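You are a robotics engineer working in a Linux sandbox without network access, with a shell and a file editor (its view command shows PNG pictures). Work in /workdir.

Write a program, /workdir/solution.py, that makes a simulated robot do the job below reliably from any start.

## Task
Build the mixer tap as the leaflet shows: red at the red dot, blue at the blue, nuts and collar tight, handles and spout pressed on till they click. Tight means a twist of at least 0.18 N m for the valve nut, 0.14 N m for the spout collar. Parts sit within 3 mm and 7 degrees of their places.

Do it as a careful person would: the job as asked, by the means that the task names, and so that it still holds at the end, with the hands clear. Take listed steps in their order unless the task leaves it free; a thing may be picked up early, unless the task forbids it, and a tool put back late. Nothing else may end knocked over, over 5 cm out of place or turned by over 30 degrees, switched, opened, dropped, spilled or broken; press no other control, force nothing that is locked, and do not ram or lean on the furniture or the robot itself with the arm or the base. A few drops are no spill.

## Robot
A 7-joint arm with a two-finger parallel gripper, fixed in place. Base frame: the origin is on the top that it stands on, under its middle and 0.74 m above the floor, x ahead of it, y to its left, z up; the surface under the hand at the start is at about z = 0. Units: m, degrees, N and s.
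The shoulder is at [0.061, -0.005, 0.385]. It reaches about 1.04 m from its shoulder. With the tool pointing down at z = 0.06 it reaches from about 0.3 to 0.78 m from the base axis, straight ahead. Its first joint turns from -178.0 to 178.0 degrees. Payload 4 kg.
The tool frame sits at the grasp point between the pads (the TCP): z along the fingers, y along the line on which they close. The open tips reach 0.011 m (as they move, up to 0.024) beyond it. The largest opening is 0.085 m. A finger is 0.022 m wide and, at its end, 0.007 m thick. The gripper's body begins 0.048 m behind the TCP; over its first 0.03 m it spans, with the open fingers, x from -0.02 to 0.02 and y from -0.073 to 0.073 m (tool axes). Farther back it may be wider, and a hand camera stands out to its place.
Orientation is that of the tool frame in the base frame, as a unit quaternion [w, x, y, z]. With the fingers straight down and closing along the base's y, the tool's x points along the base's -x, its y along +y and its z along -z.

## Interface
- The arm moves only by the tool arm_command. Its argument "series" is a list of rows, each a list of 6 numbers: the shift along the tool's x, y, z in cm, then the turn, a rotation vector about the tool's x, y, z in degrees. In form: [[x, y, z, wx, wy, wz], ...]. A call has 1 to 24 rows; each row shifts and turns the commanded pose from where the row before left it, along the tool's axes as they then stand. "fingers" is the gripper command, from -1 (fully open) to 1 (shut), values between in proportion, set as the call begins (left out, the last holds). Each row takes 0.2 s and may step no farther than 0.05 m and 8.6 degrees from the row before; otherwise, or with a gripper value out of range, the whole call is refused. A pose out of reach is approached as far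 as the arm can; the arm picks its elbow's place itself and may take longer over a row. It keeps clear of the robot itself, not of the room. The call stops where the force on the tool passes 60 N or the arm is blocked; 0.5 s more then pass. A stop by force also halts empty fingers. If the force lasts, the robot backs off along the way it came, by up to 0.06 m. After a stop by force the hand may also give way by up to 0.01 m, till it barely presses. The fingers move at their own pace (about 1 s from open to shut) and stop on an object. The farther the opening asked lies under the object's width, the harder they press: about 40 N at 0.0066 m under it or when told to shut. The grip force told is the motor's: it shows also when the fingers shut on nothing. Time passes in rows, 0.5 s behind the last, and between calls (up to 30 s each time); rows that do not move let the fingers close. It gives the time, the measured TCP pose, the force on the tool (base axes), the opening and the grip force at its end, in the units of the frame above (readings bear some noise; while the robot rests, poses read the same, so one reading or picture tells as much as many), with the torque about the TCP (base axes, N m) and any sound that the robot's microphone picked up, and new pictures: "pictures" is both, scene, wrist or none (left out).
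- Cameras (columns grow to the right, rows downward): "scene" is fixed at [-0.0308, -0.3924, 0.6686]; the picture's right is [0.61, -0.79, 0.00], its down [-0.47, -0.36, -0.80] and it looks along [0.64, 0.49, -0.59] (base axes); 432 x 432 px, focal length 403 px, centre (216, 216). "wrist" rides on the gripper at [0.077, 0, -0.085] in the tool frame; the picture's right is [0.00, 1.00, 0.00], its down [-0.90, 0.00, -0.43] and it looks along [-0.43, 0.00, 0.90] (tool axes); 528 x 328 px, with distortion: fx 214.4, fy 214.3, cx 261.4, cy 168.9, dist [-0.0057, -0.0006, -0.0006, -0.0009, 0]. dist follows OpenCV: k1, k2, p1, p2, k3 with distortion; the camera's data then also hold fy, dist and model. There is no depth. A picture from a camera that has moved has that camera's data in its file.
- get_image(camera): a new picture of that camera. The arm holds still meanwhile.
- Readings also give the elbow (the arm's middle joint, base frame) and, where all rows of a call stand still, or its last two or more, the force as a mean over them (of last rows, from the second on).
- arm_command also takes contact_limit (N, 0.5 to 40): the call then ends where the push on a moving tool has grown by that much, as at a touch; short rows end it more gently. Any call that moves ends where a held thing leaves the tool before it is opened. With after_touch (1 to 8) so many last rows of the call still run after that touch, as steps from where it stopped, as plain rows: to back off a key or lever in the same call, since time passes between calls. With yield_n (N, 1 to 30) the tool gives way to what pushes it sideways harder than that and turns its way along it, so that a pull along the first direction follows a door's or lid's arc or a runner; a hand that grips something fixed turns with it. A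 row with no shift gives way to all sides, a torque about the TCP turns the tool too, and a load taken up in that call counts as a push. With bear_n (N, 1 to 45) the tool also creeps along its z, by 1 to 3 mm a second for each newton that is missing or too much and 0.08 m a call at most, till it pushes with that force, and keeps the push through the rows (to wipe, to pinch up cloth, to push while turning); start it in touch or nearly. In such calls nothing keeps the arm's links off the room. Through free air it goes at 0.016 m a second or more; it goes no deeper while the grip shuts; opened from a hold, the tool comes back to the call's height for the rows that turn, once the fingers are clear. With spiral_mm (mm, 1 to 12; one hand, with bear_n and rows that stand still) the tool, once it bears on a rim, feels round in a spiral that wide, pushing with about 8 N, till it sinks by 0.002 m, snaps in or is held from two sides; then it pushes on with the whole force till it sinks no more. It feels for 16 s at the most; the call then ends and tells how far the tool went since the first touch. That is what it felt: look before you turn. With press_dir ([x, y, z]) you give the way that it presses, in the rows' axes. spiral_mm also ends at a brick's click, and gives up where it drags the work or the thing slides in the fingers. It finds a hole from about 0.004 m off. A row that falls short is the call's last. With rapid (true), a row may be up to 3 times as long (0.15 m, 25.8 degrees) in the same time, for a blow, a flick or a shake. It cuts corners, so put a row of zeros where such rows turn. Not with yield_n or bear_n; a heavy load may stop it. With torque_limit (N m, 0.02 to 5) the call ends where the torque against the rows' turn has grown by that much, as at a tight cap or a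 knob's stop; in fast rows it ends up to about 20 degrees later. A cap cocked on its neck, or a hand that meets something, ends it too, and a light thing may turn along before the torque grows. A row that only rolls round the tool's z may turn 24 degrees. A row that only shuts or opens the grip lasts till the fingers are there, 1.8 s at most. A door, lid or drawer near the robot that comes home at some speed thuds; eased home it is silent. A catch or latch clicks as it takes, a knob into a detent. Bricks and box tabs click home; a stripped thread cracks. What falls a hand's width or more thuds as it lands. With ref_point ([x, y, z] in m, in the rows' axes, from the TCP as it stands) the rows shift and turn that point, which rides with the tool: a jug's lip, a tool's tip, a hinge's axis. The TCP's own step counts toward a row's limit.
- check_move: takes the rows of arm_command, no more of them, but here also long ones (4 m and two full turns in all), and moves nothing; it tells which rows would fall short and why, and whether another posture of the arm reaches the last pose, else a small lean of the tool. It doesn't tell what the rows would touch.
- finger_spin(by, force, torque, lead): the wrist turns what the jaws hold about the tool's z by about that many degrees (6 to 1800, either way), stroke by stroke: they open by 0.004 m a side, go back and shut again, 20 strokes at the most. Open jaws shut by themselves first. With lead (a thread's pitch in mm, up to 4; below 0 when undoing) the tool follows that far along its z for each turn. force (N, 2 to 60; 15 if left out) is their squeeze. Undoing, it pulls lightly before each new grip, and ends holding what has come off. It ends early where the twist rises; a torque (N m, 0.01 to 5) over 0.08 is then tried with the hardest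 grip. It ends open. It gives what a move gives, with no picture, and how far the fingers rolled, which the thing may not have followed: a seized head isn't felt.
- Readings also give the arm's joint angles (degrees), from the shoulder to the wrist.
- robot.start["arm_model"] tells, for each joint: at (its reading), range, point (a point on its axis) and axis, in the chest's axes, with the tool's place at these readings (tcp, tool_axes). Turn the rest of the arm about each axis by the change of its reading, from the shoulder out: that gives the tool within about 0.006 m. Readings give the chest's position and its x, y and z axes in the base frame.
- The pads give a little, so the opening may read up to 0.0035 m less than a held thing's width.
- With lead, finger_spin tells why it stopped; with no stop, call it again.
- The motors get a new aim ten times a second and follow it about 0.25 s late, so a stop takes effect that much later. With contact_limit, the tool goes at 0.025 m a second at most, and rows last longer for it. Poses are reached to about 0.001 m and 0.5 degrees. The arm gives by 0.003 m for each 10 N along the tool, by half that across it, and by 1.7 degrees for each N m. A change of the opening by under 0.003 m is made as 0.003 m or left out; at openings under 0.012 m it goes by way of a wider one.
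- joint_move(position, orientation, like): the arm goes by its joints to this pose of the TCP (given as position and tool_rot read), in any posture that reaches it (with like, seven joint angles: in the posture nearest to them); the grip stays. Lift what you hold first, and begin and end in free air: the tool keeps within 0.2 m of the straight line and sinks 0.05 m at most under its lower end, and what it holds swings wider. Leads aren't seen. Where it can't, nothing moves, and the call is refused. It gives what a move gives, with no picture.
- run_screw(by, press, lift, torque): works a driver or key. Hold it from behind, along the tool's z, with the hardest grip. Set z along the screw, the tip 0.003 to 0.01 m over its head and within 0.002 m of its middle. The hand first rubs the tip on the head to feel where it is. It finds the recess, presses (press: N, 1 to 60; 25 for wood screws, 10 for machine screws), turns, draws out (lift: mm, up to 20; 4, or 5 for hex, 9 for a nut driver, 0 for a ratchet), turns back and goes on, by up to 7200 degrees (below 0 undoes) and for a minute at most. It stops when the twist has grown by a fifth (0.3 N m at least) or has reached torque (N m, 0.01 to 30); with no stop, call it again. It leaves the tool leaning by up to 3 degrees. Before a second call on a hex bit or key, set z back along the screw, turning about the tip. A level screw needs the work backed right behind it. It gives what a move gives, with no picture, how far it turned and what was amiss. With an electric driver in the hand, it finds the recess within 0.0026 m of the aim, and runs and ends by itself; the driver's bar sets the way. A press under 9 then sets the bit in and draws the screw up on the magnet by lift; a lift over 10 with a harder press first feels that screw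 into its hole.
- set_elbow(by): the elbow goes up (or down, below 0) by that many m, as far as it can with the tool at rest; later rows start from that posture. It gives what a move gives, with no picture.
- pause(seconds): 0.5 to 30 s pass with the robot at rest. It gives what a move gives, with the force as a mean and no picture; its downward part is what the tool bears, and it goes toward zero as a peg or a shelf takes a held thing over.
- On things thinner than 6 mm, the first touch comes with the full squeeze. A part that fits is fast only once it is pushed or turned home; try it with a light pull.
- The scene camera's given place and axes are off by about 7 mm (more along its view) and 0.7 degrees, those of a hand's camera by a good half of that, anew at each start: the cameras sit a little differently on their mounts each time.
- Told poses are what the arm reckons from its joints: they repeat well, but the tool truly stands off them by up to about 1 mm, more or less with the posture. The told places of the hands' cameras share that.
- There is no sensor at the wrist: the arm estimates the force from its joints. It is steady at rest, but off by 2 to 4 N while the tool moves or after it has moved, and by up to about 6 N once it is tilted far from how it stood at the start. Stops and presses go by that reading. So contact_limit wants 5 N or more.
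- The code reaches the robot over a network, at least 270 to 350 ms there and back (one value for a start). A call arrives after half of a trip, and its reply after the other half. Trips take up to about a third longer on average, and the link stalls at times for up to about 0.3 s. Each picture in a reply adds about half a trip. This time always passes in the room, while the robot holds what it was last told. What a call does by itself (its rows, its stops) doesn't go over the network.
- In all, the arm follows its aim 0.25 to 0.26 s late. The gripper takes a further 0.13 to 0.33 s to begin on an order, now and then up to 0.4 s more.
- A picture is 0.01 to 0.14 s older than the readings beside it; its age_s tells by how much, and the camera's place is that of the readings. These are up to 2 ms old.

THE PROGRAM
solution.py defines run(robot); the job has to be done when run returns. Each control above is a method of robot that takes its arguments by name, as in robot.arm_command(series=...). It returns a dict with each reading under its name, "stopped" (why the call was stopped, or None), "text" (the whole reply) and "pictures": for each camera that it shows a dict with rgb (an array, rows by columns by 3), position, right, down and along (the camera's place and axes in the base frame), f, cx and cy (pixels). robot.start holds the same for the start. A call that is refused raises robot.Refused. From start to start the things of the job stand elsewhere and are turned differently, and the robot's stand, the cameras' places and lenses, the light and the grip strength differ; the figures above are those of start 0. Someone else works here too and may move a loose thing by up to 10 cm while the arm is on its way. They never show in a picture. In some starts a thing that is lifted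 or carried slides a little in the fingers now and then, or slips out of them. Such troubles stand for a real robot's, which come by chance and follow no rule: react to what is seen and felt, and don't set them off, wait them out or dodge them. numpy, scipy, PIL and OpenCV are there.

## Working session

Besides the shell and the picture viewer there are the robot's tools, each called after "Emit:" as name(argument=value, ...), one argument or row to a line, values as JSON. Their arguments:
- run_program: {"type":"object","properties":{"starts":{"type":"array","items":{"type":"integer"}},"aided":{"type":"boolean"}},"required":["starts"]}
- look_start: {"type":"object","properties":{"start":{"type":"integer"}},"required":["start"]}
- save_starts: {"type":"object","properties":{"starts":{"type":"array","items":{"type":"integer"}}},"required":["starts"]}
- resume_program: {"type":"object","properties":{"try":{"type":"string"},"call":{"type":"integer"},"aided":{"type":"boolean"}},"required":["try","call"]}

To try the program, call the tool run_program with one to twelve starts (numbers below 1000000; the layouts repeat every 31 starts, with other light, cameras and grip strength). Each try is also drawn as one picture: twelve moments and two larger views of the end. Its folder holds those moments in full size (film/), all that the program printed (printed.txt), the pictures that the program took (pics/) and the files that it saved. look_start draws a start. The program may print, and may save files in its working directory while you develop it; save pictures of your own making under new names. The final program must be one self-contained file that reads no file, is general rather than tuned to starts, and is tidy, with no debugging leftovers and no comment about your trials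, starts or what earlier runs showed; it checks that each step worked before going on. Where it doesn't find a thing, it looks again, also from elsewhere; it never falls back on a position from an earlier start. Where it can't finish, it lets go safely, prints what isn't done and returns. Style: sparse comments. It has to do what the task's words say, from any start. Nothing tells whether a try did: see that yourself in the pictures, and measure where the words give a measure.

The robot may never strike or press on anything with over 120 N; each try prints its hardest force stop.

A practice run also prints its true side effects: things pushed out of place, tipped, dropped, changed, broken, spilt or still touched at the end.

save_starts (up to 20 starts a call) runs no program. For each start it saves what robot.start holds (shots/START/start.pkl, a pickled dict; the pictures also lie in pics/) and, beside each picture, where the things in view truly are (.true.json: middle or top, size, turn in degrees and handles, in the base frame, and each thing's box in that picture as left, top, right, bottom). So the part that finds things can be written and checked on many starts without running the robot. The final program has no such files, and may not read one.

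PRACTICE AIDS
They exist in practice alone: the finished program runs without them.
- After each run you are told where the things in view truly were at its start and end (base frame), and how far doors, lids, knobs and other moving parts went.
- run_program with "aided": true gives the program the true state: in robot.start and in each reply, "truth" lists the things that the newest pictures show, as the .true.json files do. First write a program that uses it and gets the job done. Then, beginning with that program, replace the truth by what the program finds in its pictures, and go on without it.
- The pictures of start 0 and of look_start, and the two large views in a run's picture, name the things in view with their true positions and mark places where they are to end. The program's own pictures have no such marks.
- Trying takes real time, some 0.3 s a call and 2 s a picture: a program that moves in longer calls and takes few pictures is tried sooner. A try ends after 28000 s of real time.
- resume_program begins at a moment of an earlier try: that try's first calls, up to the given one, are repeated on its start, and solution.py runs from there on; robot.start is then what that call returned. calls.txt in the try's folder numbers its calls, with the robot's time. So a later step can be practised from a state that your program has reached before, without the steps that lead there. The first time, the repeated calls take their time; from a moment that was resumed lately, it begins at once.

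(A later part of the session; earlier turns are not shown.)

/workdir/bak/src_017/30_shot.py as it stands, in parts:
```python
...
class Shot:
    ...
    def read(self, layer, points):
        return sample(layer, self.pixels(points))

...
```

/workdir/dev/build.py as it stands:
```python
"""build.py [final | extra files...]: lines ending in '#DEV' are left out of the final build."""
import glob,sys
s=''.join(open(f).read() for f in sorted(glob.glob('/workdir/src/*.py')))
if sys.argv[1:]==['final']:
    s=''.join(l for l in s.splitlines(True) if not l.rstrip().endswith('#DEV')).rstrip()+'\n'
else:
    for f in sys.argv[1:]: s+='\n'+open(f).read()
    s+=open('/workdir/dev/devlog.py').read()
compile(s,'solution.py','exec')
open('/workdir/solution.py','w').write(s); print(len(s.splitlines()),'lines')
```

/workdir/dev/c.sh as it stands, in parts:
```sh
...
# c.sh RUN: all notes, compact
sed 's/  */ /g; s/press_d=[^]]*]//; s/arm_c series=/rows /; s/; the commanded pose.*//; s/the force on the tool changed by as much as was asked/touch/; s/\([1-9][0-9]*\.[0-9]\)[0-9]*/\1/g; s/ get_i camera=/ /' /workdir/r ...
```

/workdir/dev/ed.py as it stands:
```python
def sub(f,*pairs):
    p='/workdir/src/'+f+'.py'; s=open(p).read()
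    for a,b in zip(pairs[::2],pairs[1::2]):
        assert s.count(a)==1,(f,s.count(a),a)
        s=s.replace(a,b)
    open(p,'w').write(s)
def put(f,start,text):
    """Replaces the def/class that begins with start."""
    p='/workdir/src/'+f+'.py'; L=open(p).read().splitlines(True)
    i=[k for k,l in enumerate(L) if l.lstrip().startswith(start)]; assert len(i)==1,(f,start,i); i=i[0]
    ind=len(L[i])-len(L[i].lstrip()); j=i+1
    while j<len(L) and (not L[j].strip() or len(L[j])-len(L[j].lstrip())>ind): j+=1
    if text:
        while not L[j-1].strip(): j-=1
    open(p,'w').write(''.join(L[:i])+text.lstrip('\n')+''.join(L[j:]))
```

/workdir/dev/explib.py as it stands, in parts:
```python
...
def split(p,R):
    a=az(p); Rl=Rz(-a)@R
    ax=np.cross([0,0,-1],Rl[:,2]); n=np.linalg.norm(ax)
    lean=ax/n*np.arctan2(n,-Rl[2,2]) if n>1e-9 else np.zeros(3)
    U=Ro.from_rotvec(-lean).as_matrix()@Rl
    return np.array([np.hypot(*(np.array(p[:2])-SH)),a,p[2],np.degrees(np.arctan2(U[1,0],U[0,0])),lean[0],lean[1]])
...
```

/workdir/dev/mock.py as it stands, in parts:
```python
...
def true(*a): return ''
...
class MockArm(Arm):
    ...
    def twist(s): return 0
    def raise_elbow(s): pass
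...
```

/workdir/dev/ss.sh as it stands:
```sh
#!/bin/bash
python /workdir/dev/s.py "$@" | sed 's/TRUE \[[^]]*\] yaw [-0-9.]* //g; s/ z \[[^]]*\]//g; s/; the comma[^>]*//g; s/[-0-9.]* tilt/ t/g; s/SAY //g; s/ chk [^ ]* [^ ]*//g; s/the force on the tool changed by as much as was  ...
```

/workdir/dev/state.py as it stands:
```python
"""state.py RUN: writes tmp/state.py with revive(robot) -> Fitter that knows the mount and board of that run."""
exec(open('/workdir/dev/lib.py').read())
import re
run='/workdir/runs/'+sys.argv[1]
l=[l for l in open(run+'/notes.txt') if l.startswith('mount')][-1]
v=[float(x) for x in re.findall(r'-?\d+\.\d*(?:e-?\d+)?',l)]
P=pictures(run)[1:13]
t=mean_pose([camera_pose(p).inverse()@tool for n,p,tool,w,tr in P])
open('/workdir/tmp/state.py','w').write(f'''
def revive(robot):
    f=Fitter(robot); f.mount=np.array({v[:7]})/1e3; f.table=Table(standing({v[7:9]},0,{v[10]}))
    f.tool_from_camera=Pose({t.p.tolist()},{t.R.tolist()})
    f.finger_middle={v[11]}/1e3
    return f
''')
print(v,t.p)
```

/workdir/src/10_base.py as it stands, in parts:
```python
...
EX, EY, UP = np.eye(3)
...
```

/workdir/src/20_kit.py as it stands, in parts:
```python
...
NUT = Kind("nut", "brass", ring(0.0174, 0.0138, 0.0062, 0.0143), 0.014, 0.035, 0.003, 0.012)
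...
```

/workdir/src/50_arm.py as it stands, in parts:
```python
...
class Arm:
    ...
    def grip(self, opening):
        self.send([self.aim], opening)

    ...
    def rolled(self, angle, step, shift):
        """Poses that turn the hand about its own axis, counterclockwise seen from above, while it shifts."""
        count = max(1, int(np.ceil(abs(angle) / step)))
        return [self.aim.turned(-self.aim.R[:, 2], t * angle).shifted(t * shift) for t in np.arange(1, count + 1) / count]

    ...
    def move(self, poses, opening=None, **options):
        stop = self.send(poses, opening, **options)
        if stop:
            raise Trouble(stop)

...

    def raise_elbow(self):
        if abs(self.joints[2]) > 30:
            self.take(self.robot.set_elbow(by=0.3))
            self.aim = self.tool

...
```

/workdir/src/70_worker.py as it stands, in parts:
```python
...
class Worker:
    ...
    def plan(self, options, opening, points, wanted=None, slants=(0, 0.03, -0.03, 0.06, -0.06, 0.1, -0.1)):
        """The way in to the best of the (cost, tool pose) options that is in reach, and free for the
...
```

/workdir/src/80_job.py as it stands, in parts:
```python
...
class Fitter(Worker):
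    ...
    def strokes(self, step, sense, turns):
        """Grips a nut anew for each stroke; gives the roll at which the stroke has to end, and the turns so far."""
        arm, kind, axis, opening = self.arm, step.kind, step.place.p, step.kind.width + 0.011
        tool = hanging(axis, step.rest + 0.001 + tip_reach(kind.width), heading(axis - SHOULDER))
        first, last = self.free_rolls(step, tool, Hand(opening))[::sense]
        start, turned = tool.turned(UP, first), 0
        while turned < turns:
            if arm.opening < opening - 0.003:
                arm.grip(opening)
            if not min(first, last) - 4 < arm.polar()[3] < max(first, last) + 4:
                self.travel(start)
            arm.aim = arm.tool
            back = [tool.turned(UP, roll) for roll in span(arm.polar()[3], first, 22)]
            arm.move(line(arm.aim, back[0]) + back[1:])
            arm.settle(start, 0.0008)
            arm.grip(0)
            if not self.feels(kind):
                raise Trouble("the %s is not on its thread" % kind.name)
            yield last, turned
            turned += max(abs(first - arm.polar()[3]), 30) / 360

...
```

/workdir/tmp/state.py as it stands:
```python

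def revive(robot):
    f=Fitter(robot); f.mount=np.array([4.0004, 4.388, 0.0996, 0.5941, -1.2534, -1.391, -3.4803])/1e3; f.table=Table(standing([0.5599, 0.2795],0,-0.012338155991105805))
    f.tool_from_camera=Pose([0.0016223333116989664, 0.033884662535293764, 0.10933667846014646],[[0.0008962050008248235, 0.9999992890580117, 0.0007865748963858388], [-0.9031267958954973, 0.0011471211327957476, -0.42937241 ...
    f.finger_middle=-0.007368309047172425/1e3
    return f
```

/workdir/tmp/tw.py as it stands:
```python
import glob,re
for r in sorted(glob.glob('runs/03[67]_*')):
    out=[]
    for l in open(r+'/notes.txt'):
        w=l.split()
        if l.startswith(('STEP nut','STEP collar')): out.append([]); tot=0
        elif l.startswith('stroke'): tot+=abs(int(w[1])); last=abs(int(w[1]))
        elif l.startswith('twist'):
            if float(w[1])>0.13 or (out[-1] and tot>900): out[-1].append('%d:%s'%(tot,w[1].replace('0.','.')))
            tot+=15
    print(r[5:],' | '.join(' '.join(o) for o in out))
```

Emit:
run_program(
  starts=[67,68,69,70,71,83],
  aided=true,
)

```text
start 67: the program ran to its end; ended at 861 s after 463 calls; force stops 0; side effects: none; picture: runs/039_start67/film.png
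truly, at the start (base frame, m): seat seal middle [0.524, 0.097, 0.007], turned 145.0 degrees; red cartridge middle [0.407, 0.282, 0.027], turned -101.0 degrees; valve shroud middle [0.185, 0.301, 0.014], turned 173.0 degrees; seat seal middle [0.698, 0.095, 0.007], turned 153.0 degrees; blue cartridge middle [0.344, 0.098, 0.027], turned 4.0 degrees; valve shroud middle [0.726, 0.162, 0.014], turned 167.0 degrees; spout bush middle [0.511, 0.031, 0.014], turned 138.0 degrees; valve nut middle [0.353, 0.015, 0.007], turned 170.0 degrees; red tap handle middle [0.285, 0.29, 0.014], turned 9.0 degrees; valve nut middle [0.782, 0.089, 0.007], turned -165.0 degrees; blue tap handle middle [0.785, 0.321, 0.014], turned 23.0 degrees; spout collar middle [0.5, 0.359, 0.007], turned 87.0 degrees; swan spout middle [0.606, 0.311, 0.089], turned -94.0 degrees
truly, at the end (base frame, m): valve shroud middle [0.585, 0.18, 0.074], turned 123.0 degrees; valve shroud middle [0.436, 0.18, 0.074], turned -173.0 degrees; red tap handle middle [0.435, 0.181, 0.104], turned 0.0 degrees; blue tap handle middle [0.584, 0.18, 0.104], turned -1.0 degrees; spout collar middle [0.51, 0.18, 0.071], turned -163.0 degrees; swan spout middle [0.511, 0.134, 0.129], turned 1.0 degrees; spout block middle [0.654, 0.307, 0.024], turned -5.0 degrees; leaflet middle [0.507, 0.506, 0.133], turned 2.0 degrees
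The tap is built.

start 68: the program ran to its end; ended at 1263 s after 652 calls; force stops 0; side effects: none; picture: runs/039_start68/film.png
truly, at the start (base frame, m): seat seal middle [0.587, 0.217, 0.007], turned 44.0 degrees; red cartridge middle [0.566, 0.104, 0.027], turned 44.0 degrees; valve shroud middle [0.396, 0.382, 0.014], turned 78.0 degrees; seat seal middle [0.829, 0.163, 0.007], turned 95.0 degrees; blue cartridge middle [0.56, 0.157, 0.027], turned 175.0 degrees; valve shroud middle [0.653, 0.186, 0.014], turned -176.0 degrees; spout bush middle [0.281, 0.472, 0.014], turned -100.0 degrees; valve nut middle [0.358, 0.048, 0.007], turned 122.0 degrees; red tap handle middle [0.326, 0.264, 0.014], turned -148.0 degrees; valve nut middle [0.737, 0.022, 0.007], turned 43.0 degrees; blue tap handle middle [0.772, 0.317, 0.014], turned -56.0 degrees; spout collar middle [0.481, 0.395, 0.007], turned 157.0 degrees; swan spout middle [0.587, 0.384, 0.089], turned -88.0 degrees
truly, at the end (base frame, m): valve shroud middle [0.635, 0.28, 0.074], turned 150.0 degrees; valve shroud middle [0.485, 0.28, 0.074], turned 163.0 degrees; red tap handle middle [0.485, 0.28, 0.104], turned 180.0 degrees; blue tap handle middle [0.634, 0.279, 0.104], turned 0.0 degrees; spout collar middle [0.56, 0.28, 0.071], turned 115.0 degrees; swan spout middle [0.56, 0.234, 0.129], turned 0.0 degrees; spout block middle [0.634, 0.384, 0.024], turned 1.0 degrees; leaflet middle [0.597, 0.568, 0.133], turned -3.0 degrees
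Trying the nut again: the nut does not find its seat.
Trying the shroud again: stopped in row 1: the held thing left the tool; the commanded pose is now the measured one.
The tap is built.

start 69: the program ran to its end; ended at 1032 s after 560 calls; force stops 0; side effects: none; picture: runs/039_start69/film.png
truly, at the start (base frame, m): seat seal middle [0.479, 0.14, 0.007], turned 11.0 degrees; red cartridge middle [0.428, 0.457, 0.027], turned -178.0 degrees; valve shroud middle [0.11, 0.407, 0.014], turned -62.0 degrees; seat seal middle [0.39, 0.132, 0.007], turned -72.0 degrees; blue cartridge middle [0.504, 0.337, 0.027], turned 34.0 degrees; valve shroud middle [0.839, 0.157, 0.014], turned -45.0 degrees; spout bush middle [0.479, 0.179, 0.014], turned 174.0 degrees; valve nut middle [0.238, 0.168, 0.007], turned 77.0 degrees; red tap handle middle [0.242, 0.376, 0.014], turned -79.0 degrees; valve nut middle [0.641, 0.057, 0.007], turned -16.0 degrees; blue tap handle middle [0.665, 0.318, 0.014], turned 28.0 degrees; spout collar middle [0.346, 0.426, 0.007], turned 118.0 degrees; swan spout middle [0.498, 0.4, 0.089], turned -90.0 degrees; leaflet middle [0.439, 0.601, 0.133], turned 2.0 degrees; spout block middle [0.545, 0.4, 0.024], turned 0.0 degrees
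truly, at the end (base frame, m): valve shroud middle [0.385, 0.28, 0.074], turned -104.0 degrees; valve shroud middle [0.535, 0.28, 0.074], turned -45.0 degrees; red tap handle middle [0.385, 0.281, 0.104], turned -90.0 degrees; blue tap handle middle [0.534, 0.28, 0.104], turned 90.0 degrees; spout collar middle [0.46, 0.28, 0.071], turned 98.0 degrees; swan spout middle [0.46, 0.234, 0.129], turned 0.0 degrees; spout block middle [0.544, 0.398, 0.024], turned -6.0 degrees; leaflet middle [0.439, 0.601, 0.133], turned 2.0 degrees
Trying the nut again: the fingers did not get the nut.
The tap is built.

start 70: the program ran to its end; ended at 974 s after 543 calls; force stops 0; side effects: none; picture: runs/039_start70/film.png
truly, at the start (base frame, m): seat seal middle [0.249, 0.22, 0.007], turned -27.0 degrees; red cartridge middle [0.218, 0.78, 0.027], turned 40.0 degrees; valve shroud middle [0.318, 0.37, 0.014], turned -15.0 degrees; seat seal middle [0.302, 0.661, 0.007], turned -179.0 degrees; blue cartridge middle [0.317, 0.467, 0.027], turned -154.0 degrees; valve shroud middle [0.281, 0.582, 0.014], turned -173.0 degrees; spout bush middle [0.249, 0.491, 0.014], turned -119.0 degrees; valve nut middle [0.201, 0.35, 0.007], turned 153.0 degrees; red tap handle middle [0.043, 0.38, 0.014], turned 100.0 degrees; valve nut middle [0.322, 0.756, 0.007], turned -163.0 degrees; blue tap handle middle [0.116, 0.8, 0.014], turned 22.0 degrees; spout collar middle [0.073, 0.456, 0.007], turned 72.0 degrees; swan spout middle [0.062, 0.656, 0.089], turned 30.0 degrees; leaflet middle [-0.138, 0.458, 0.133], turned 87.0 degrees; spout block middle [0.038, 0.696, 0.024], turned 120.0 degrees
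truly, at the end (base frame, m): valve shroud middle [0.17, 0.636, 0.074], turned 16.0 degrees; valve shroud middle [0.17, 0.486, 0.074], turned -162.0 degrees; red tap handle middle [0.17, 0.485, 0.104], turned 90.0 degrees; blue tap handle middle [0.17, 0.635, 0.104], turned -1.0 degrees; spout collar middle [0.17, 0.56, 0.071], turned 82.0 degrees; swan spout middle [0.216, 0.56, 0.129], turned 90.0 degrees; spout block middle [0.038, 0.697, 0.024], turned 119.0 degrees; leaflet middle [-0.138, 0.458, 0.133], turned 87.0 degrees
The tap is built.

start 71: the program ran to its end; ended at 1002 s after 536 calls; force stops 0; side effects: none; picture: runs/039_start71/film.png
truly, at the start (base frame, m): seat seal middle [0.671, 0.15, 0.007], turned -69.0 degrees; red cartridge middle [0.555, 0.365, 0.027], turned 28.0 degrees; valve shroud middle [0.804, 0.357, 0.014], turned 155.0 degrees; seat seal middle [0.636, 0.334, 0.007], turned -133.0 degrees; blue cartridge middle [0.731, 0.436, 0.027], turned 79.0 degrees; valve shroud middle [0.269, 0.242, 0.014], turned 83.0 degrees; spout bush middle [0.541, 0.305, 0.014], turned 10.0 degrees; valve nut middle [0.815, 0.257, 0.007], turned 37.0 degrees; red tap handle middle [0.821, 0.125, 0.014], turned -111.0 degrees; valve nut middle [0.2, 0.278, 0.007], turned 29.0 degrees; blue tap handle middle [0.365, 0.055, 0.014], turned -122.0 degrees; spout collar middle [0.64, 0.075, 0.007], turned 170.0 degrees; swan spout middle [0.583, 0.085, 0.089], turned 80.0 degrees; spout block middle [0.537, 0.094, 0.024], turned 170.0 degrees; leaflet middle [0.668, -0.086, 0.133], turned 175.0 degrees
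truly, at the end (base frame, m): valve shroud middle [0.665, 0.22, 0.074], turned 146.0 degrees; valve shroud middle [0.515, 0.22, 0.074], turned 63.0 degrees; red tap handle middle [0.664, 0.22, 0.104], turned -91.0 degrees; blue tap handle middle [0.515, 0.22, 0.104], turned -88.0 degrees; spout collar middle [0.59, 0.22, 0.071], turned -175.0 degrees; swan spout middle [0.59, 0.266, 0.129], turned 180.0 degrees; spout block middle [0.538, 0.094, 0.024], turned 167.0 degrees; leaflet middle [0.668, -0.086, 0.133], turned 175.0 degrees
The tap is built.

start 83: the program ran to its end; ended at 956 s after 513 calls; force stops 0; side effects: none; picture: runs/039_start83/film.png
truly, at the start (base frame, m): seat seal middle [0.536, 0.589, 0.007], turned -3.0 degrees; red cartridge middle [0.332, 0.02, 0.027], turned -11.0 degrees; valve shroud middle [0.419, 0.309, 0.014], turned 113.0 degrees; seat seal middle [0.298, 0.267, 0.007], turned -83.0 degrees; blue cartridge middle [0.381, 0.233, 0.027], turned -65.0 degrees; valve shroud middle [0.223, 0.128, 0.014], turned -80.0 degrees; spout bush middle [0.642, 0.328, 0.014], turned -137.0 degrees; valve nut middle [0.463, 0.49, 0.007], turned 47.0 degrees; red tap handle middle [0.702, 0.274, 0.014], turned -175.0 degrees; valve nut middle [0.351, -0.12, 0.007], turned -135.0 degrees; blue tap handle middle [0.49, -0.053, 0.014], turned 34.0 degrees; spout collar middle [0.62, 0.196, 0.007], turned 100.0 degrees; swan spout middle [0.542, 0.117, 0.089], turned 143.0 degrees
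truly, at the end (base frame, m): valve shroud middle [0.527, 0.272, 0.074], turned 88.0 degrees; valve shroud middle [0.421, 0.166, 0.074], turned -95.0 degrees; red tap handle middle [0.526, 0.271, 0.104], turned 135.0 degrees; blue tap handle middle [0.421, 0.166, 0.104], turned -45.0 degrees; spout collar middle [0.474, 0.219, 0.071], turned 104.0 degrees; swan spout middle [0.442, 0.251, 0.129], turned -135.0 degrees; spout block middle [0.514, 0.08, 0.024], turned -129.0 degrees; leaflet middle [0.755, 0.073, 0.133], turned -138.0 degrees
The tap is built.
```

```bash
cd /workdir; cat > dev/odd.sh <<'EOF'
bash dev/ss.sh $(cd runs; ls -d $1_*) | grep -E "==|<[^syc]|<stop|L.*L.*L|hold|plan[5-9]|plan[1-9][0-9]|click45" | cut -c1-${2:-260}
EOF
bash dev/odd.sh 039; sed -i 's/03\[67\]_/039_/' tmp/tw.py; python tmp/tw.py
```

```text
== 039_start67
== 039_start68
seal: T T L4.4 L5.6 L0.3
nut: T L2.5 L3.2 L0.8ssssss(.42)s(.51)
nut: T L4.5 L4.3 L4.0 L7.4 L4.0 L4.1 L7.6 L4.1 L7.5 L4.1 L4.1 L7.5 L4.0 L7.2 L6.0 L4.0 <the nut does not find its seat> <close 0 59] yaw  t 0> T L0.7sssssssss(.33)s(.43)
shroud: T <stopped in row 1: the held thing left the tool> <close 180> plan7.7 T plan10.8 plan4.1 T T L0.0
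== 039_start69
red cart: <swing -70.0 0.023 0.000 0.000 lean 0> T T hold(0.36,0.40@0) L-0.8
nut: <the fingers did not get the nut> <close 0 0] yaw  t 0> T L0.3ssssss(.25)s(.17)s(.22)s(.10)
shroud: T L22.8 L24.2 L15.8 L-0.5
blue han: T L0.2 click45
== 039_start70
seal: T L3.9 L5.8 L-0.1
== 039_start71
== 039_start83
039_start67 1126:.61 1151:.62 | 1093:.37 1110:.67 | 1075:.45 1091:.67
039_start68 1092:.42 1108:.51 | 1081:.33 1119:.43 | 1085:.14 1105:.34 1121:.68
039_start69 1095:.20 1131:.65 | 1074:.25 1120:.17 1138:.22 1156:.10 | 1085:.28 1101:.33 1117:.41
039_start70 1099:.38 1138:.35 1155:.21 1174:.52 | 1083:.50 1100:.33 | 1096:.64 1112:.26
039_start71 1091:.56 1107:.48 | 1073:.19 1118:.55 1134:.48 | 1072:.27 1089:.41
039_start83 1115:.23 1147:.64 | 1126:.22 1142:.35 1158:.39 1175:.28 | 1075:.47 1100:.60
```

```bash
cd /workdir && awk '/STEP nut/{n++} n==2' runs/039_start69/notes.txt | awk '/STEP bush/{exit} {print}' | tail -88 | grep -v "get_i" | sed 's/arm_c series=//; s/stopped in row.*//' | cut -c1-150 | head -84
```

```text
  #254 3 511.9 [0.5346,0.2791,0.0911] [-0.2,0.1,1.8] 0.0459 0.1 tz 0.03 j[18,57,-23,83,27,46,80] 
  #255 1 fingers=1.0 513.7 [0.5354,0.2795,0.0914] [2.6,1.9,2.7] 0.0357 49.2 tz 0.05 j[18,57,-23,83,27,46,80] 
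  #256 16 torque_=0.28 517.7 [0.5346,0.2805,0.0905] [-1.9,3.8,1.6] 0.0357 48.7 tz -0.01 j[43,55,23,84,-27,46,-65] 
stroke 185 False -0.01
  #257 1 fingers=-0.082 519.2 [0.5349,0.2794,0.0918] [-0.1,1.7,0.3] 0.0468 0.1 tz 0.04 j[43,55,23,84,-27,46,-65] 
  #258 10 522.9 [0.5347,0.2793,0.0916] [-1.4,0.5,-2.2] 0.0468 0.1 tz -0.12 j[18,56,-23,83,27,46,80] 
  #259 1 fingers=1.0 524.6 [0.5351,0.2798,0.0917] [2.2,2.6,0.2] 0.0351 48.0 tz -0.11 j[18,56,-23,83,27,46,80] 
  #260 16 torque_=0.28 529.0 [0.5347,0.2804,0.0909] [0.4,2.1,1.3] 0.0348 49.0 tz 0.0 j[43,55,23,85,-28,46,-64] 
stroke 185 False 0.0
  #261 1 fingers=-0.082 530.4 [0.5348,0.2792,0.0918] [1.6,3.1,0.0] 0.0459 0.0 tz 0.04 j[44,55,24,85,-27,45,-64] 
  #262 10 534.1 [0.5357,0.2795,0.0916] [-0.3,0.2,1.3] 0.0459 0.0 tz 0.0 j[18,57,-22,83,26,46,81] 
  #263 3 535.5 [0.5338,0.2794,0.0927] [1.8,-0.4,2.1] 0.0459 0.1 tz 0.0 j[18,56,-22,83,26,46,81] 
  #264 3 536.9 [0.5354,0.2796,0.0921] [1.7,0.8,-1.4] 0.0459 0.0 tz 0.01 j[18,56,-22,84,26,45,80] 
  #265 1 fingers=1.0 538.5 [0.5351,0.2793,0.0923] [1.1,0.8,-0.4] 0.0351 48.4 tz 0.01 j[18,56,-22,84,26,45,80] 
  #266 16 torque_=0.28 542.9 [0.5346,0.2805,0.0914] [-1.9,0.7,2.6] 0.0348 48.9 tz 0.0 j[44,56,25,85,-28,46,-64] 
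stroke 185 False 0.0
  #267 1 fingers=-0.082 544.4 [0.5356,0.2798,0.0916] [-0.1,-1.4,1.1] 0.0459 0.2 tz -0.06 j[44,56,25,85,-28,46,-64] 
  #268 10 548.0 [0.5348,0.2794,0.0924] [0.4,0.1,1.1] 0.0459 0.0 tz -0.09 j[18,56,-23,84,27,45,80] 
  #269 1 fingers=1.0 549.6 [0.5352,0.2798,0.0924] [2.0,1.1,0.7] 0.0357 48.8 tz -0.06 j[18,56,-23,84,27,45,80] 
  #270 16 torque_=0.28 554.0 [0.5355,0.2798,0.0917] [1.6,3.5,-1.6] 0.0348 48.9 tz 0.2 j[39,54,15,85,-18,43,-36] 
stroke 149 True 0.2
  #271 1 555.1 [0.5356,0.2797,0.0917] [-1.2,2.5,0.9] 0.0348 48.8 tz 0.1 j[39,54,16,85,-18,44,-38] 
  #272 1 556.1 [0.5356,0.2797,0.0917] [1.6,-0.3,0.0] 0.0348 49.1 tz 0.28 j[40,54,16,85,-19,44,-40] 
  #273 1 557.1 [0.5355,0.2797,0.0917] [0.6,0.2,2.0] 0.0348 48.7 tz 0.56 j[40,54,17,85,-20,44,-42] 
  #274 1 558.1 [0.5355,0.2797,0.0917] [1.0,3.0,-0.5] 0.0348 48.7 tz 0.17 j[40,54,18,85,-21,44,-45] 
  #275 1 559.1 [0.5355,0.2797,0.0917] [-0.4,0.1,2.3] 0.0348 48.8 tz 0.06 j[41,54,19,85,-22,44,-47] 
  #276 1 fingers=-0.082 560.5 [0.5355,0.2797,0.0916] [0.0,0.8,1.0] 0.0459 0.1 tz 0.06 j[41,54,19,85,-22,44,-47] 
  #277 1 561.5 [0.5362,0.2794,0.092] [0.4,0.7,0.3] 0.0459 0.0 tz -0.01 j[37,54,12,84,-14,43,-38] 
  #278 1 562.5 [0.5352,0.2802,0.0916] [0.5,0.4,0.0] 0.0459 0.0 tz 0.05 j[38,54,13,84,-15,43,-41] 
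  #279 1 563.5 [0.5359,0.2797,0.0917] [0.5,0.7,0.3] 0.0459 0.2 tz -0.03 j[38,54,13,84,-16,43,-43] 
  #280 1 564.5 [0.5362,0.2795,0.0918] [-0.9,1.2,0.1] 0.0459 0.0 tz -0.13 j[38,54,14,84,-16,44,-46] 
  #281 1 565.5 [0.5355,0.28,0.0918] [0.0,1.0,0.7] 0.0459 0.1 tz -0.04 j[39,54,15,84,-17,44,-48] 
  #282 1 566.5 [0.5357,0.28,0.092] [2.5,1.1,0.9] 0.0459 0.1 tz 0.06 j[39,54,16,84,-18,44,-50] 
twist 0.25 [0.1, 0.28, 0.56, 0.17, 0.06, -0.05, 0.03, 0.13, 0.04, -0.06]
  #283 9 569.8 [0.5345,0.2795,0.092] [1.4,0.5,3.0] 0.0459 0.0 tz -0.02 j[16,57,-26,83,30,46,78] 
  #284 1 fingers=1.0 571.4 [0.5353,0.2794,0.0919] [1.7,0.9,1.3] 0.036 48.5 tz -0.06 j[16,57,-26,83,30,46,78] 
  #285 16 torque_=0.28 573.1 [0.5352,0.2785,0.0921] [1.3,2.6,3.1] 0.036 49.0 tz -0.21 j[20,56,-19,84,22,44,52] 
stroke 31 True -0.21
  #286 1 574.2 [0.535,0.2791,0.0918] [-0.1,0.8,0.7] 0.036 49.0 tz 0.44 j[20,56,-18,84,22,44,51] 
  #287 1 575.2 [0.535,0.2793,0.0917] [0.1,1.3,1.1] 0.0357 48.7 tz 0.22 j[20,55,-18,84,21,44,49] 
  #288 1 576.2 [0.535,0.2789,0.0917] [-0.1,0.8,0.0] 0.0357 48.6 tz 0.09 j[21,55,-17,84,20,44,46] 
  #289 1 577.3 [0.5349,0.279,0.0917] [-0.1,-1.1,-0.8] 0.0351 48.3 tz -0.03 j[21,55,-16,84,19,44,44] 
  #290 1 578.3 [0.5349,0.2795,0.0917] [0.9,1.5,1.5] 0.0348 48.6 tz 0.26 j[22,55,-15,84,18,43,42] 
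  #291 1 fingers=-0.082 579.9 [0.5349,0.2795,0.0916] [0.3,2.4,1.7] 0.0459 0.1 tz -0.08 j[22,55,-15,84,18,43,41] 
  #292 1 580.9 [0.5351,0.2792,0.0918] [0.5,0.6,1.8] 0.0459 0.0 tz 0.02 j[20,56,-19,84,22,44,53] 
  #293 1 582.0 [0.535,0.279,0.0914] [1.2,-0.6,0.0] 0.0459 0.0 tz 0.0 j[20,56,-18,84,21,44,51] 
  #294 1 583.0 [0.5351,0.2789,0.0923] [0.8,-0.2,-1.1] 0.0459 0.1 tz -0.01 j[20,55,-18,84,20,44,48] 
  #295 1 583.9 [0.535,0.2787,0.0916] [1.8,0.9,-0.4] 0.0459 0.1 tz 0.08 j[21,55,-17,84,20,44,46] 
  #296 1 584.9 [0.5351,0.2787,0.0915] [-1.1,-0.9,-0.9] 0.0459 0.0 tz 0.04 j[21,55,-16,84,19,44,44] 
  #297 1 586.0 [0.535,0.2788,0.0916] [-0.3,2.1,-1.4] 0.0459 0.1 tz 0.03 j[22,55,-15,84,18,43,41] 
twist 0.17 [0.44, 0.22, 0.09, -0.03, 0.26, -0.0, 0.01, -0.08, -0.04, -0.03]
  #298 4 587.6 [0.5348,0.2799,0.093] [1.0,-0.3,0.5] 0.0459 0.1 tz -0.14 j[14,58,-31,83,36,48,74] 
  #299 1 fingers=1.0 589.2 [0.5348,0.2799,0.0926] [0.6,1.0,1.8] 0.036 49.1 tz -0.2 j[14,58,-31,83,36,48,74] 
  #300 16 torque_=0.28 590.3 [0.5351,0.2795,0.0925] [-0.2,0.0,-0.2] 0.036 48.7 tz -0.43 j[14,58,-30,83,35,48,72] 
stroke 3 True -0.43
  #301 1 591.3 [0.5347,0.28,0.0925] [-0.1,1.5,-0.1] 0.0357 48.3 tz 0.3 j[14,58,-30,83,34,48,70] 
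  #302 1 592.3 [0.5348,0.2799,0.0925] [1.5,0.5,1.7] 0.0357 49.0 tz 0.17 j[15,58,-29,83,34,48,67] 
  #303 1 593.3 [0.5348,0.2801,0.0925] [1.4,0.4,0.9] 0.0351 48.8 tz -0.11 j[15,58,-28,83,33,47,65] 
  #304 1 594.3 [0.5348,0.28,0.0925] [1.1,0.2,-0.5] 0.0348 48.7 tz 0.19 j[15,58,-28,83,32,47,63] 
  #305 1 595.3 [0.5347,0.2801,0.0925] [0.3,-0.2,-0.4] 0.0348 48.5 tz 0.48 j[16,57,-27,83,32,47,61] 
  #306 1 fingers=-0.082 596.7 [0.5347,0.2802,0.0924] [-0.6,1.7,0.6] 0.0459 0.0 tz -0.1 j[16,57,-27,83,31,47,60] 
  #307 1 598.5 [0.5346,0.2809,0.0923] [0.1,1.4,-0.7] 0.0459 0.1 tz -0.03 j[11,60,-37,83,42,51,68] 
  #308 1 599.5 [0.5347,0.2808,0.0924] [0.6,-0.2,0.1] 0.0459 0.0 tz 0.0 j[11,60,-36,83,41,50,65] 
  #309 1 600.5 [0.5348,0.2805,0.092] [0.5,1.0,0.5] 0.0459 0.1 tz -0.06 j[12,60,-35,83,40,50,62] 
  #310 1 601.5 [0.5348,0.2802,0.0918] [1.6,3.2,0.3] 0.0459 0.1 tz -0.01 j[12,60,-34,83,40,50,60] 
  #311 1 602.6 [0.5343,0.2805,0.0923] [-1.6,2.4,0.8] 0.0459 0.1 tz -0.02 j[12,59,-34,83,39,50,58] 
  #312 1 603.6 [0.5341,0.2803,0.0916] [0.3,1.1,0.3] 0.0459 0.0 tz 0.0 j[13,59,-33,83,38,49,55] 
twist 0.22 [0.3, 0.17, -0.11, 0.19, 0.48, -0.0, 0.06, 0.01, 0.02, -0.0]
  #313 2 604.9 [0.5351,0.2799,0.0925] [-0.5,2.4,-0.1] 0.0459 0.0 tz -0.08 j[7,63,-45,83,50,55,65] 
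  #314 1 fingers=1.0 606.7 [0.5351,0.2798,0.0922] [0.5,3.0,-0.3] 0.036 48.3 tz -0.13 j[7,63,-45,83,50,55,65] 
  #315 16 torque_=0.28 607.8 [0.5352,0.2798,0.0923] [-0.1,1.8,0.9] 0.036 49.0 tz -0.62 j[8,63,-44,83,49,55,62] 
stroke 3 True -0.62
  #316 1 608.8 [0.5349,0.2801,0.0923] [0.4,0.8,-0.1] 0.0357 49.4 tz 0.19 j[8,63,-44,83,49,54,61] 
  #317 1 609.9 [0.5348,0.2802,0.0922] [-0.7,1.9,1.2] 0.0357 48.5 tz 0.05 j[8,63,-43,83,48,54,58] 
  #318 1 610.9 [0.535,0.2799,0.0922] [0.6,0.6,-0.7] 0.0351 48.6 tz -0.23 j[8,62,-42,83,47,54,55] 
  #319 1 612.6 [0.5348,0.2803,0.0921] [-1.1,1.9,1.9] 0.0348 48.0 tz 0.03 j[9,62,-42,83,47,53,53] 
  #320 1 613.6 [0.5352,0.2797,0.0921] [-0.3,2.6,1.4] 0.0348 48.6 tz 0.42 j[9,62,-41,83,46,53,51] 
  #321 1 fingers=-0.082 615.1 [0.5353,0.2796,0.0921] [-0.1,2.8,-1.3] 0.0459 0.1 tz -0.09 j[9,62,-41,82,46,53,50] 
  #322 1 616.2 [0.5352,0.2793,0.0922] [0.4,1.4,0.9] 0.0459 0.1 tz 0.03 j[5,66,-51,82,56,59,60] 
  #323 1 617.2 [0.5352,0.2791,0.092] [-1.7,-0.6,0.5] 0.0459 0.0 tz 0.08 j[5,66,-50,82,55,58,57] 
  #324 1 618.2 [0.5352,0.2792,0.0929] [-0.7,2.2,0.4] 0.0459 0.0 tz 0.02 j[5,66,-50,82,54,58,54] 
  #325 1 619.2 [0.5349,0.2793,0.092] [0.4,0.9,0.0] 0.0459 0.1 tz -0.04 j[5,65,-49,82,54,58,52] 
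  #326 1 620.2 [0.535,0.2792,0.0919] [1.1,0.4,2.1] 0.0459 0.0 tz -0.06 j[6,65,-48,82,53,57,49] 
  #327 1 621.2 [0.5349,0.2792,0.0919] [0.0,1.1,-1.6] 0.0459 0.1 tz -0.03 j[6,65,-48,82,53,57,46] 
```

```bash
cd /workdir && python dev/state.py 039_start69 && cat > tmp/exp2.py <<'EOF'
def run(robot):
    f=revive(robot); arm=f.arm
    def rep(tag):
        f.robot.get_image(camera='wrist'); print(tag,'tz',arm.twist(),'w',arm.opening,'hand %.0f'%arm.tool.yaw,'nut',true(NUT,arm.tool.p).split('yaw')[-1][:7],end=' | ')
    rep('s')
    for k in range(4):
        for p in arm.rolled(-15,3,0*UP): arm.move([p]); rep('')
        arm.grip(0.046); rep('open'); print()
        arm.move(arm.rolled(30+7*k,10,0*UP)); arm.grip(0); rep('shut')
    print()
    for p in arm.rolled(30,2,0*UP): arm.move([p]); rep('')
    print()
    for p in arm.rolled(-40,2,0*UP): arm.move([p]); rep('')
EOF
python dev/build.py tmp/state.py tmp/exp2.py
```

```text
[-0.9762, 3.303, -2.531, 2.5768, -4.147, -5.8366, 0.7796, 0.4599, 0.2795, 0.0, -0.05085136960876148, 0.2700363725172683] [0.0017 0.0339 0.1091]
1828 lines
```

Emit:
resume_program(
  try="039_start69",
  call=270,
  aided=true,
)

```text
start 69: the program ran to its end; ended at 660 s after 131 calls; force stops 0; side effects: valve nut blue is still touched; picture: runs/040_start69/film.png
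truly, at the start (base frame, m): seat seal middle [0.479, 0.14, 0.007], turned 11.0 degrees; red cartridge middle [0.428, 0.457, 0.027], turned -178.0 degrees; valve shroud middle [0.11, 0.407, 0.014], turned -62.0 degrees; seat seal middle [0.39, 0.132, 0.007], turned -72.0 degrees; blue cartridge middle [0.504, 0.337, 0.027], turned 34.0 degrees; valve shroud middle [0.839, 0.157, 0.014], turned -45.0 degrees; spout bush middle [0.479, 0.179, 0.014], turned 174.0 degrees; valve nut middle [0.238, 0.168, 0.007], turned 77.0 degrees; red tap handle middle [0.242, 0.376, 0.014], turned -79.0 degrees; valve nut middle [0.641, 0.057, 0.007], turned -16.0 degrees; blue tap handle middle [0.665, 0.318, 0.014], turned 28.0 degrees; spout collar middle [0.346, 0.426, 0.007], turned 118.0 degrees; swan spout middle [0.498, 0.4, 0.089], turned -90.0 degrees; leaflet middle [0.439, 0.601, 0.133], turned 2.0 degrees; spout block middle [0.545, 0.4, 0.024], turned 0.0 degrees
truly, at the end (base frame, m): red cartridge middle [0.384, 0.28, 0.081], turned 171.0 degrees; valve shroud middle [0.11, 0.407, 0.014], turned -62.0 degrees; blue cartridge middle [0.536, 0.281, 0.081], turned -37.0 degrees; valve shroud middle [0.839, 0.157, 0.014], turned -45.0 degrees; spout bush middle [0.479, 0.179, 0.014], turned 174.0 degrees; valve nut middle [0.385, 0.28, 0.071], turned 44.0 degrees; red tap handle middle [0.242, 0.376, 0.014], turned -79.0 degrees; valve nut middle [0.535, 0.28, 0.071], turned -8.0 degrees; blue tap handle middle [0.665, 0.318, 0.014], turned 28.0 degrees; spout collar middle [0.346, 0.426, 0.007], turned 118.0 degrees; swan spout middle [0.529, 0.443, 0.089], turned -161.0 degrees; spout block middle [0.544, 0.399, 0.024], turned -5.0 degrees; leaflet middle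 [0.439, 0.601, 0.133], turned 2.0 degrees
z 0.36 w 0.0348 hand -27 nut  18.0 t |  tz 0.13 w 0.0348 hand -30 nut  15.0 t |  tz 0.04 w 0.0348 hand -33 nut  12.0 t | open tz 0.01 w 0.0459 hand -33 nut  12.0 t | 
shut tz 0.21 w 0.0348 hand -4 nut  12.0 t |  tz 0.15 w 0.0348 hand -7 nut  9.0 ti |  tz 0.04 w 0.0348 hand -9 nut  6.0 ti |  tz 0.57 w 0.0348 hand -11 nut  4.0 ti |  tz 0.74 w 0.0348 hand -14 nut  2.0 ti |  tz 0.56 w 0.0348 hand -18 nut  -1.0 t | open tz 0.12 w 0.0459 hand -19 nut  -2.0 t | 
shut tz -0.07 w 0.0351 hand 18 nut  -1.0 t |  tz 0.08 w 0.0351 hand 16 nut  -1.0 t |  tz 0.37 w 0.0348 hand 14 nut  -1.0 t |  tz 0.58 w 0.0351 hand 11 nut  -2.0 t |  tz 0.67 w 0.0351 hand 8 nut  -3.0 t |  tz 0.52 w 0.0351 hand 5 nut  -6.0 t | open tz -0.12 w 0.0465 hand 4 nut  -6.0 t | 
shut tz -0.19 w 0.0357 hand 48 nut  -6.0 t |  tz 0.1 w 0.0357 hand 45 nut  -6.0 t |  tz -0.08 w 0.0351 hand 42 nut  -6.0 t |  tz 0.34 w 0.0348 hand 39 nut  -6.0 t |  tz 0.56 w 0.0348 hand 37 nut  -6.0 t |  tz 0.76 w 0.0351 hand 34 nut  -7.0 t | open tz -0.02 w 0.0465 hand 33 nut  -7.0 t | 
shut tz -0.01 w 0.036 hand 84 nut  -7.0 t | 
 tz -0.33 w 0.036 hand 85 nut  -7.0 t |  tz -0.27 w 0.036 hand 87 nut  -6.0 t |  tz -0.3 w 0.0357 hand 89 nut  -6.0 t |  tz -0.23 w 0.0357 hand 91 nut  -6.0 t |  tz -0.12 w 0.0357 hand 93 nut  -6.0 t |  tz 0.03 w 0.0351 hand 96 nut  -6.0 t |  tz -0.14 w 0.0348 hand 97 nut  -6.0 t |  tz -0.35 w 0.0348 hand 99 nut  -5.0 t |  tz -0.42 w 0.0348 hand 101 nut  -5.0 t |  tz -0.51 w 0.0348 hand 103 nut  -3.0 t |  tz -0.33 w 0.0348 hand 105 nut  -1.0 t |  tz -0.15 w 0.0348 hand 107 nut  1.0 ti |  tz -0.02 w 0.0348 hand 109 nut  3.0 ti |  tz -0.16 w 0.0348 hand 111 nut  5.0 ti |  tz 0.02 w 0.0348 hand 113 nut  8.0 ti | 
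 tz 0.41 w 0.0348 hand 112 nut  6.0 ti |  tz 0.31 w 0.0348 hand 110 nut  4.0 ti |  tz 0.31 w 0.0348 hand 108 nut  3.0 ti |  tz 0.48 w 0.0348 hand 106 nut  2.0 ti |  tz 0.25 w 0.0348 hand 104 nut  -1.0 t |  tz 0.35 w 0.0348 hand 102 nut  -2.0 t |  tz 0.68 w 0.0351 hand 101 nut  -2.0 t |  tz 0.7 w 0.0351 hand 99 nut  -3.0 t |  tz 0.7 w 0.0351 hand 97 nut  -5.0 t |  tz 0.79 w 0.0351 hand 95 nut  -6.0 t |  tz 0.65 w 0.0357 hand 93 nut  -7.0 t |  tz 0.63 w 0.0357 hand 90 nut  -7.0 t |  tz 0.58 w 0.0357 hand 89 nut  -8.0 t |  tz 0.53 w 0.036 hand 86 nut  -8.0 t |  tz 0.5 w 0.036 hand 85 nut  -8.0 t |  tz 0.45 w 0.036 hand 82 nut  -8.0 t |  tz 0.37 w 0.036 hand 80 nut  -8.0 t |  tz 0.3 w 0.036 hand 78 nut  -8.0 t |  tz 0.21 w 0.0357 hand 76 nut  -8.0 t |  tz 0.25 w 0.0357 hand 74 nut  -8.0 t |
```

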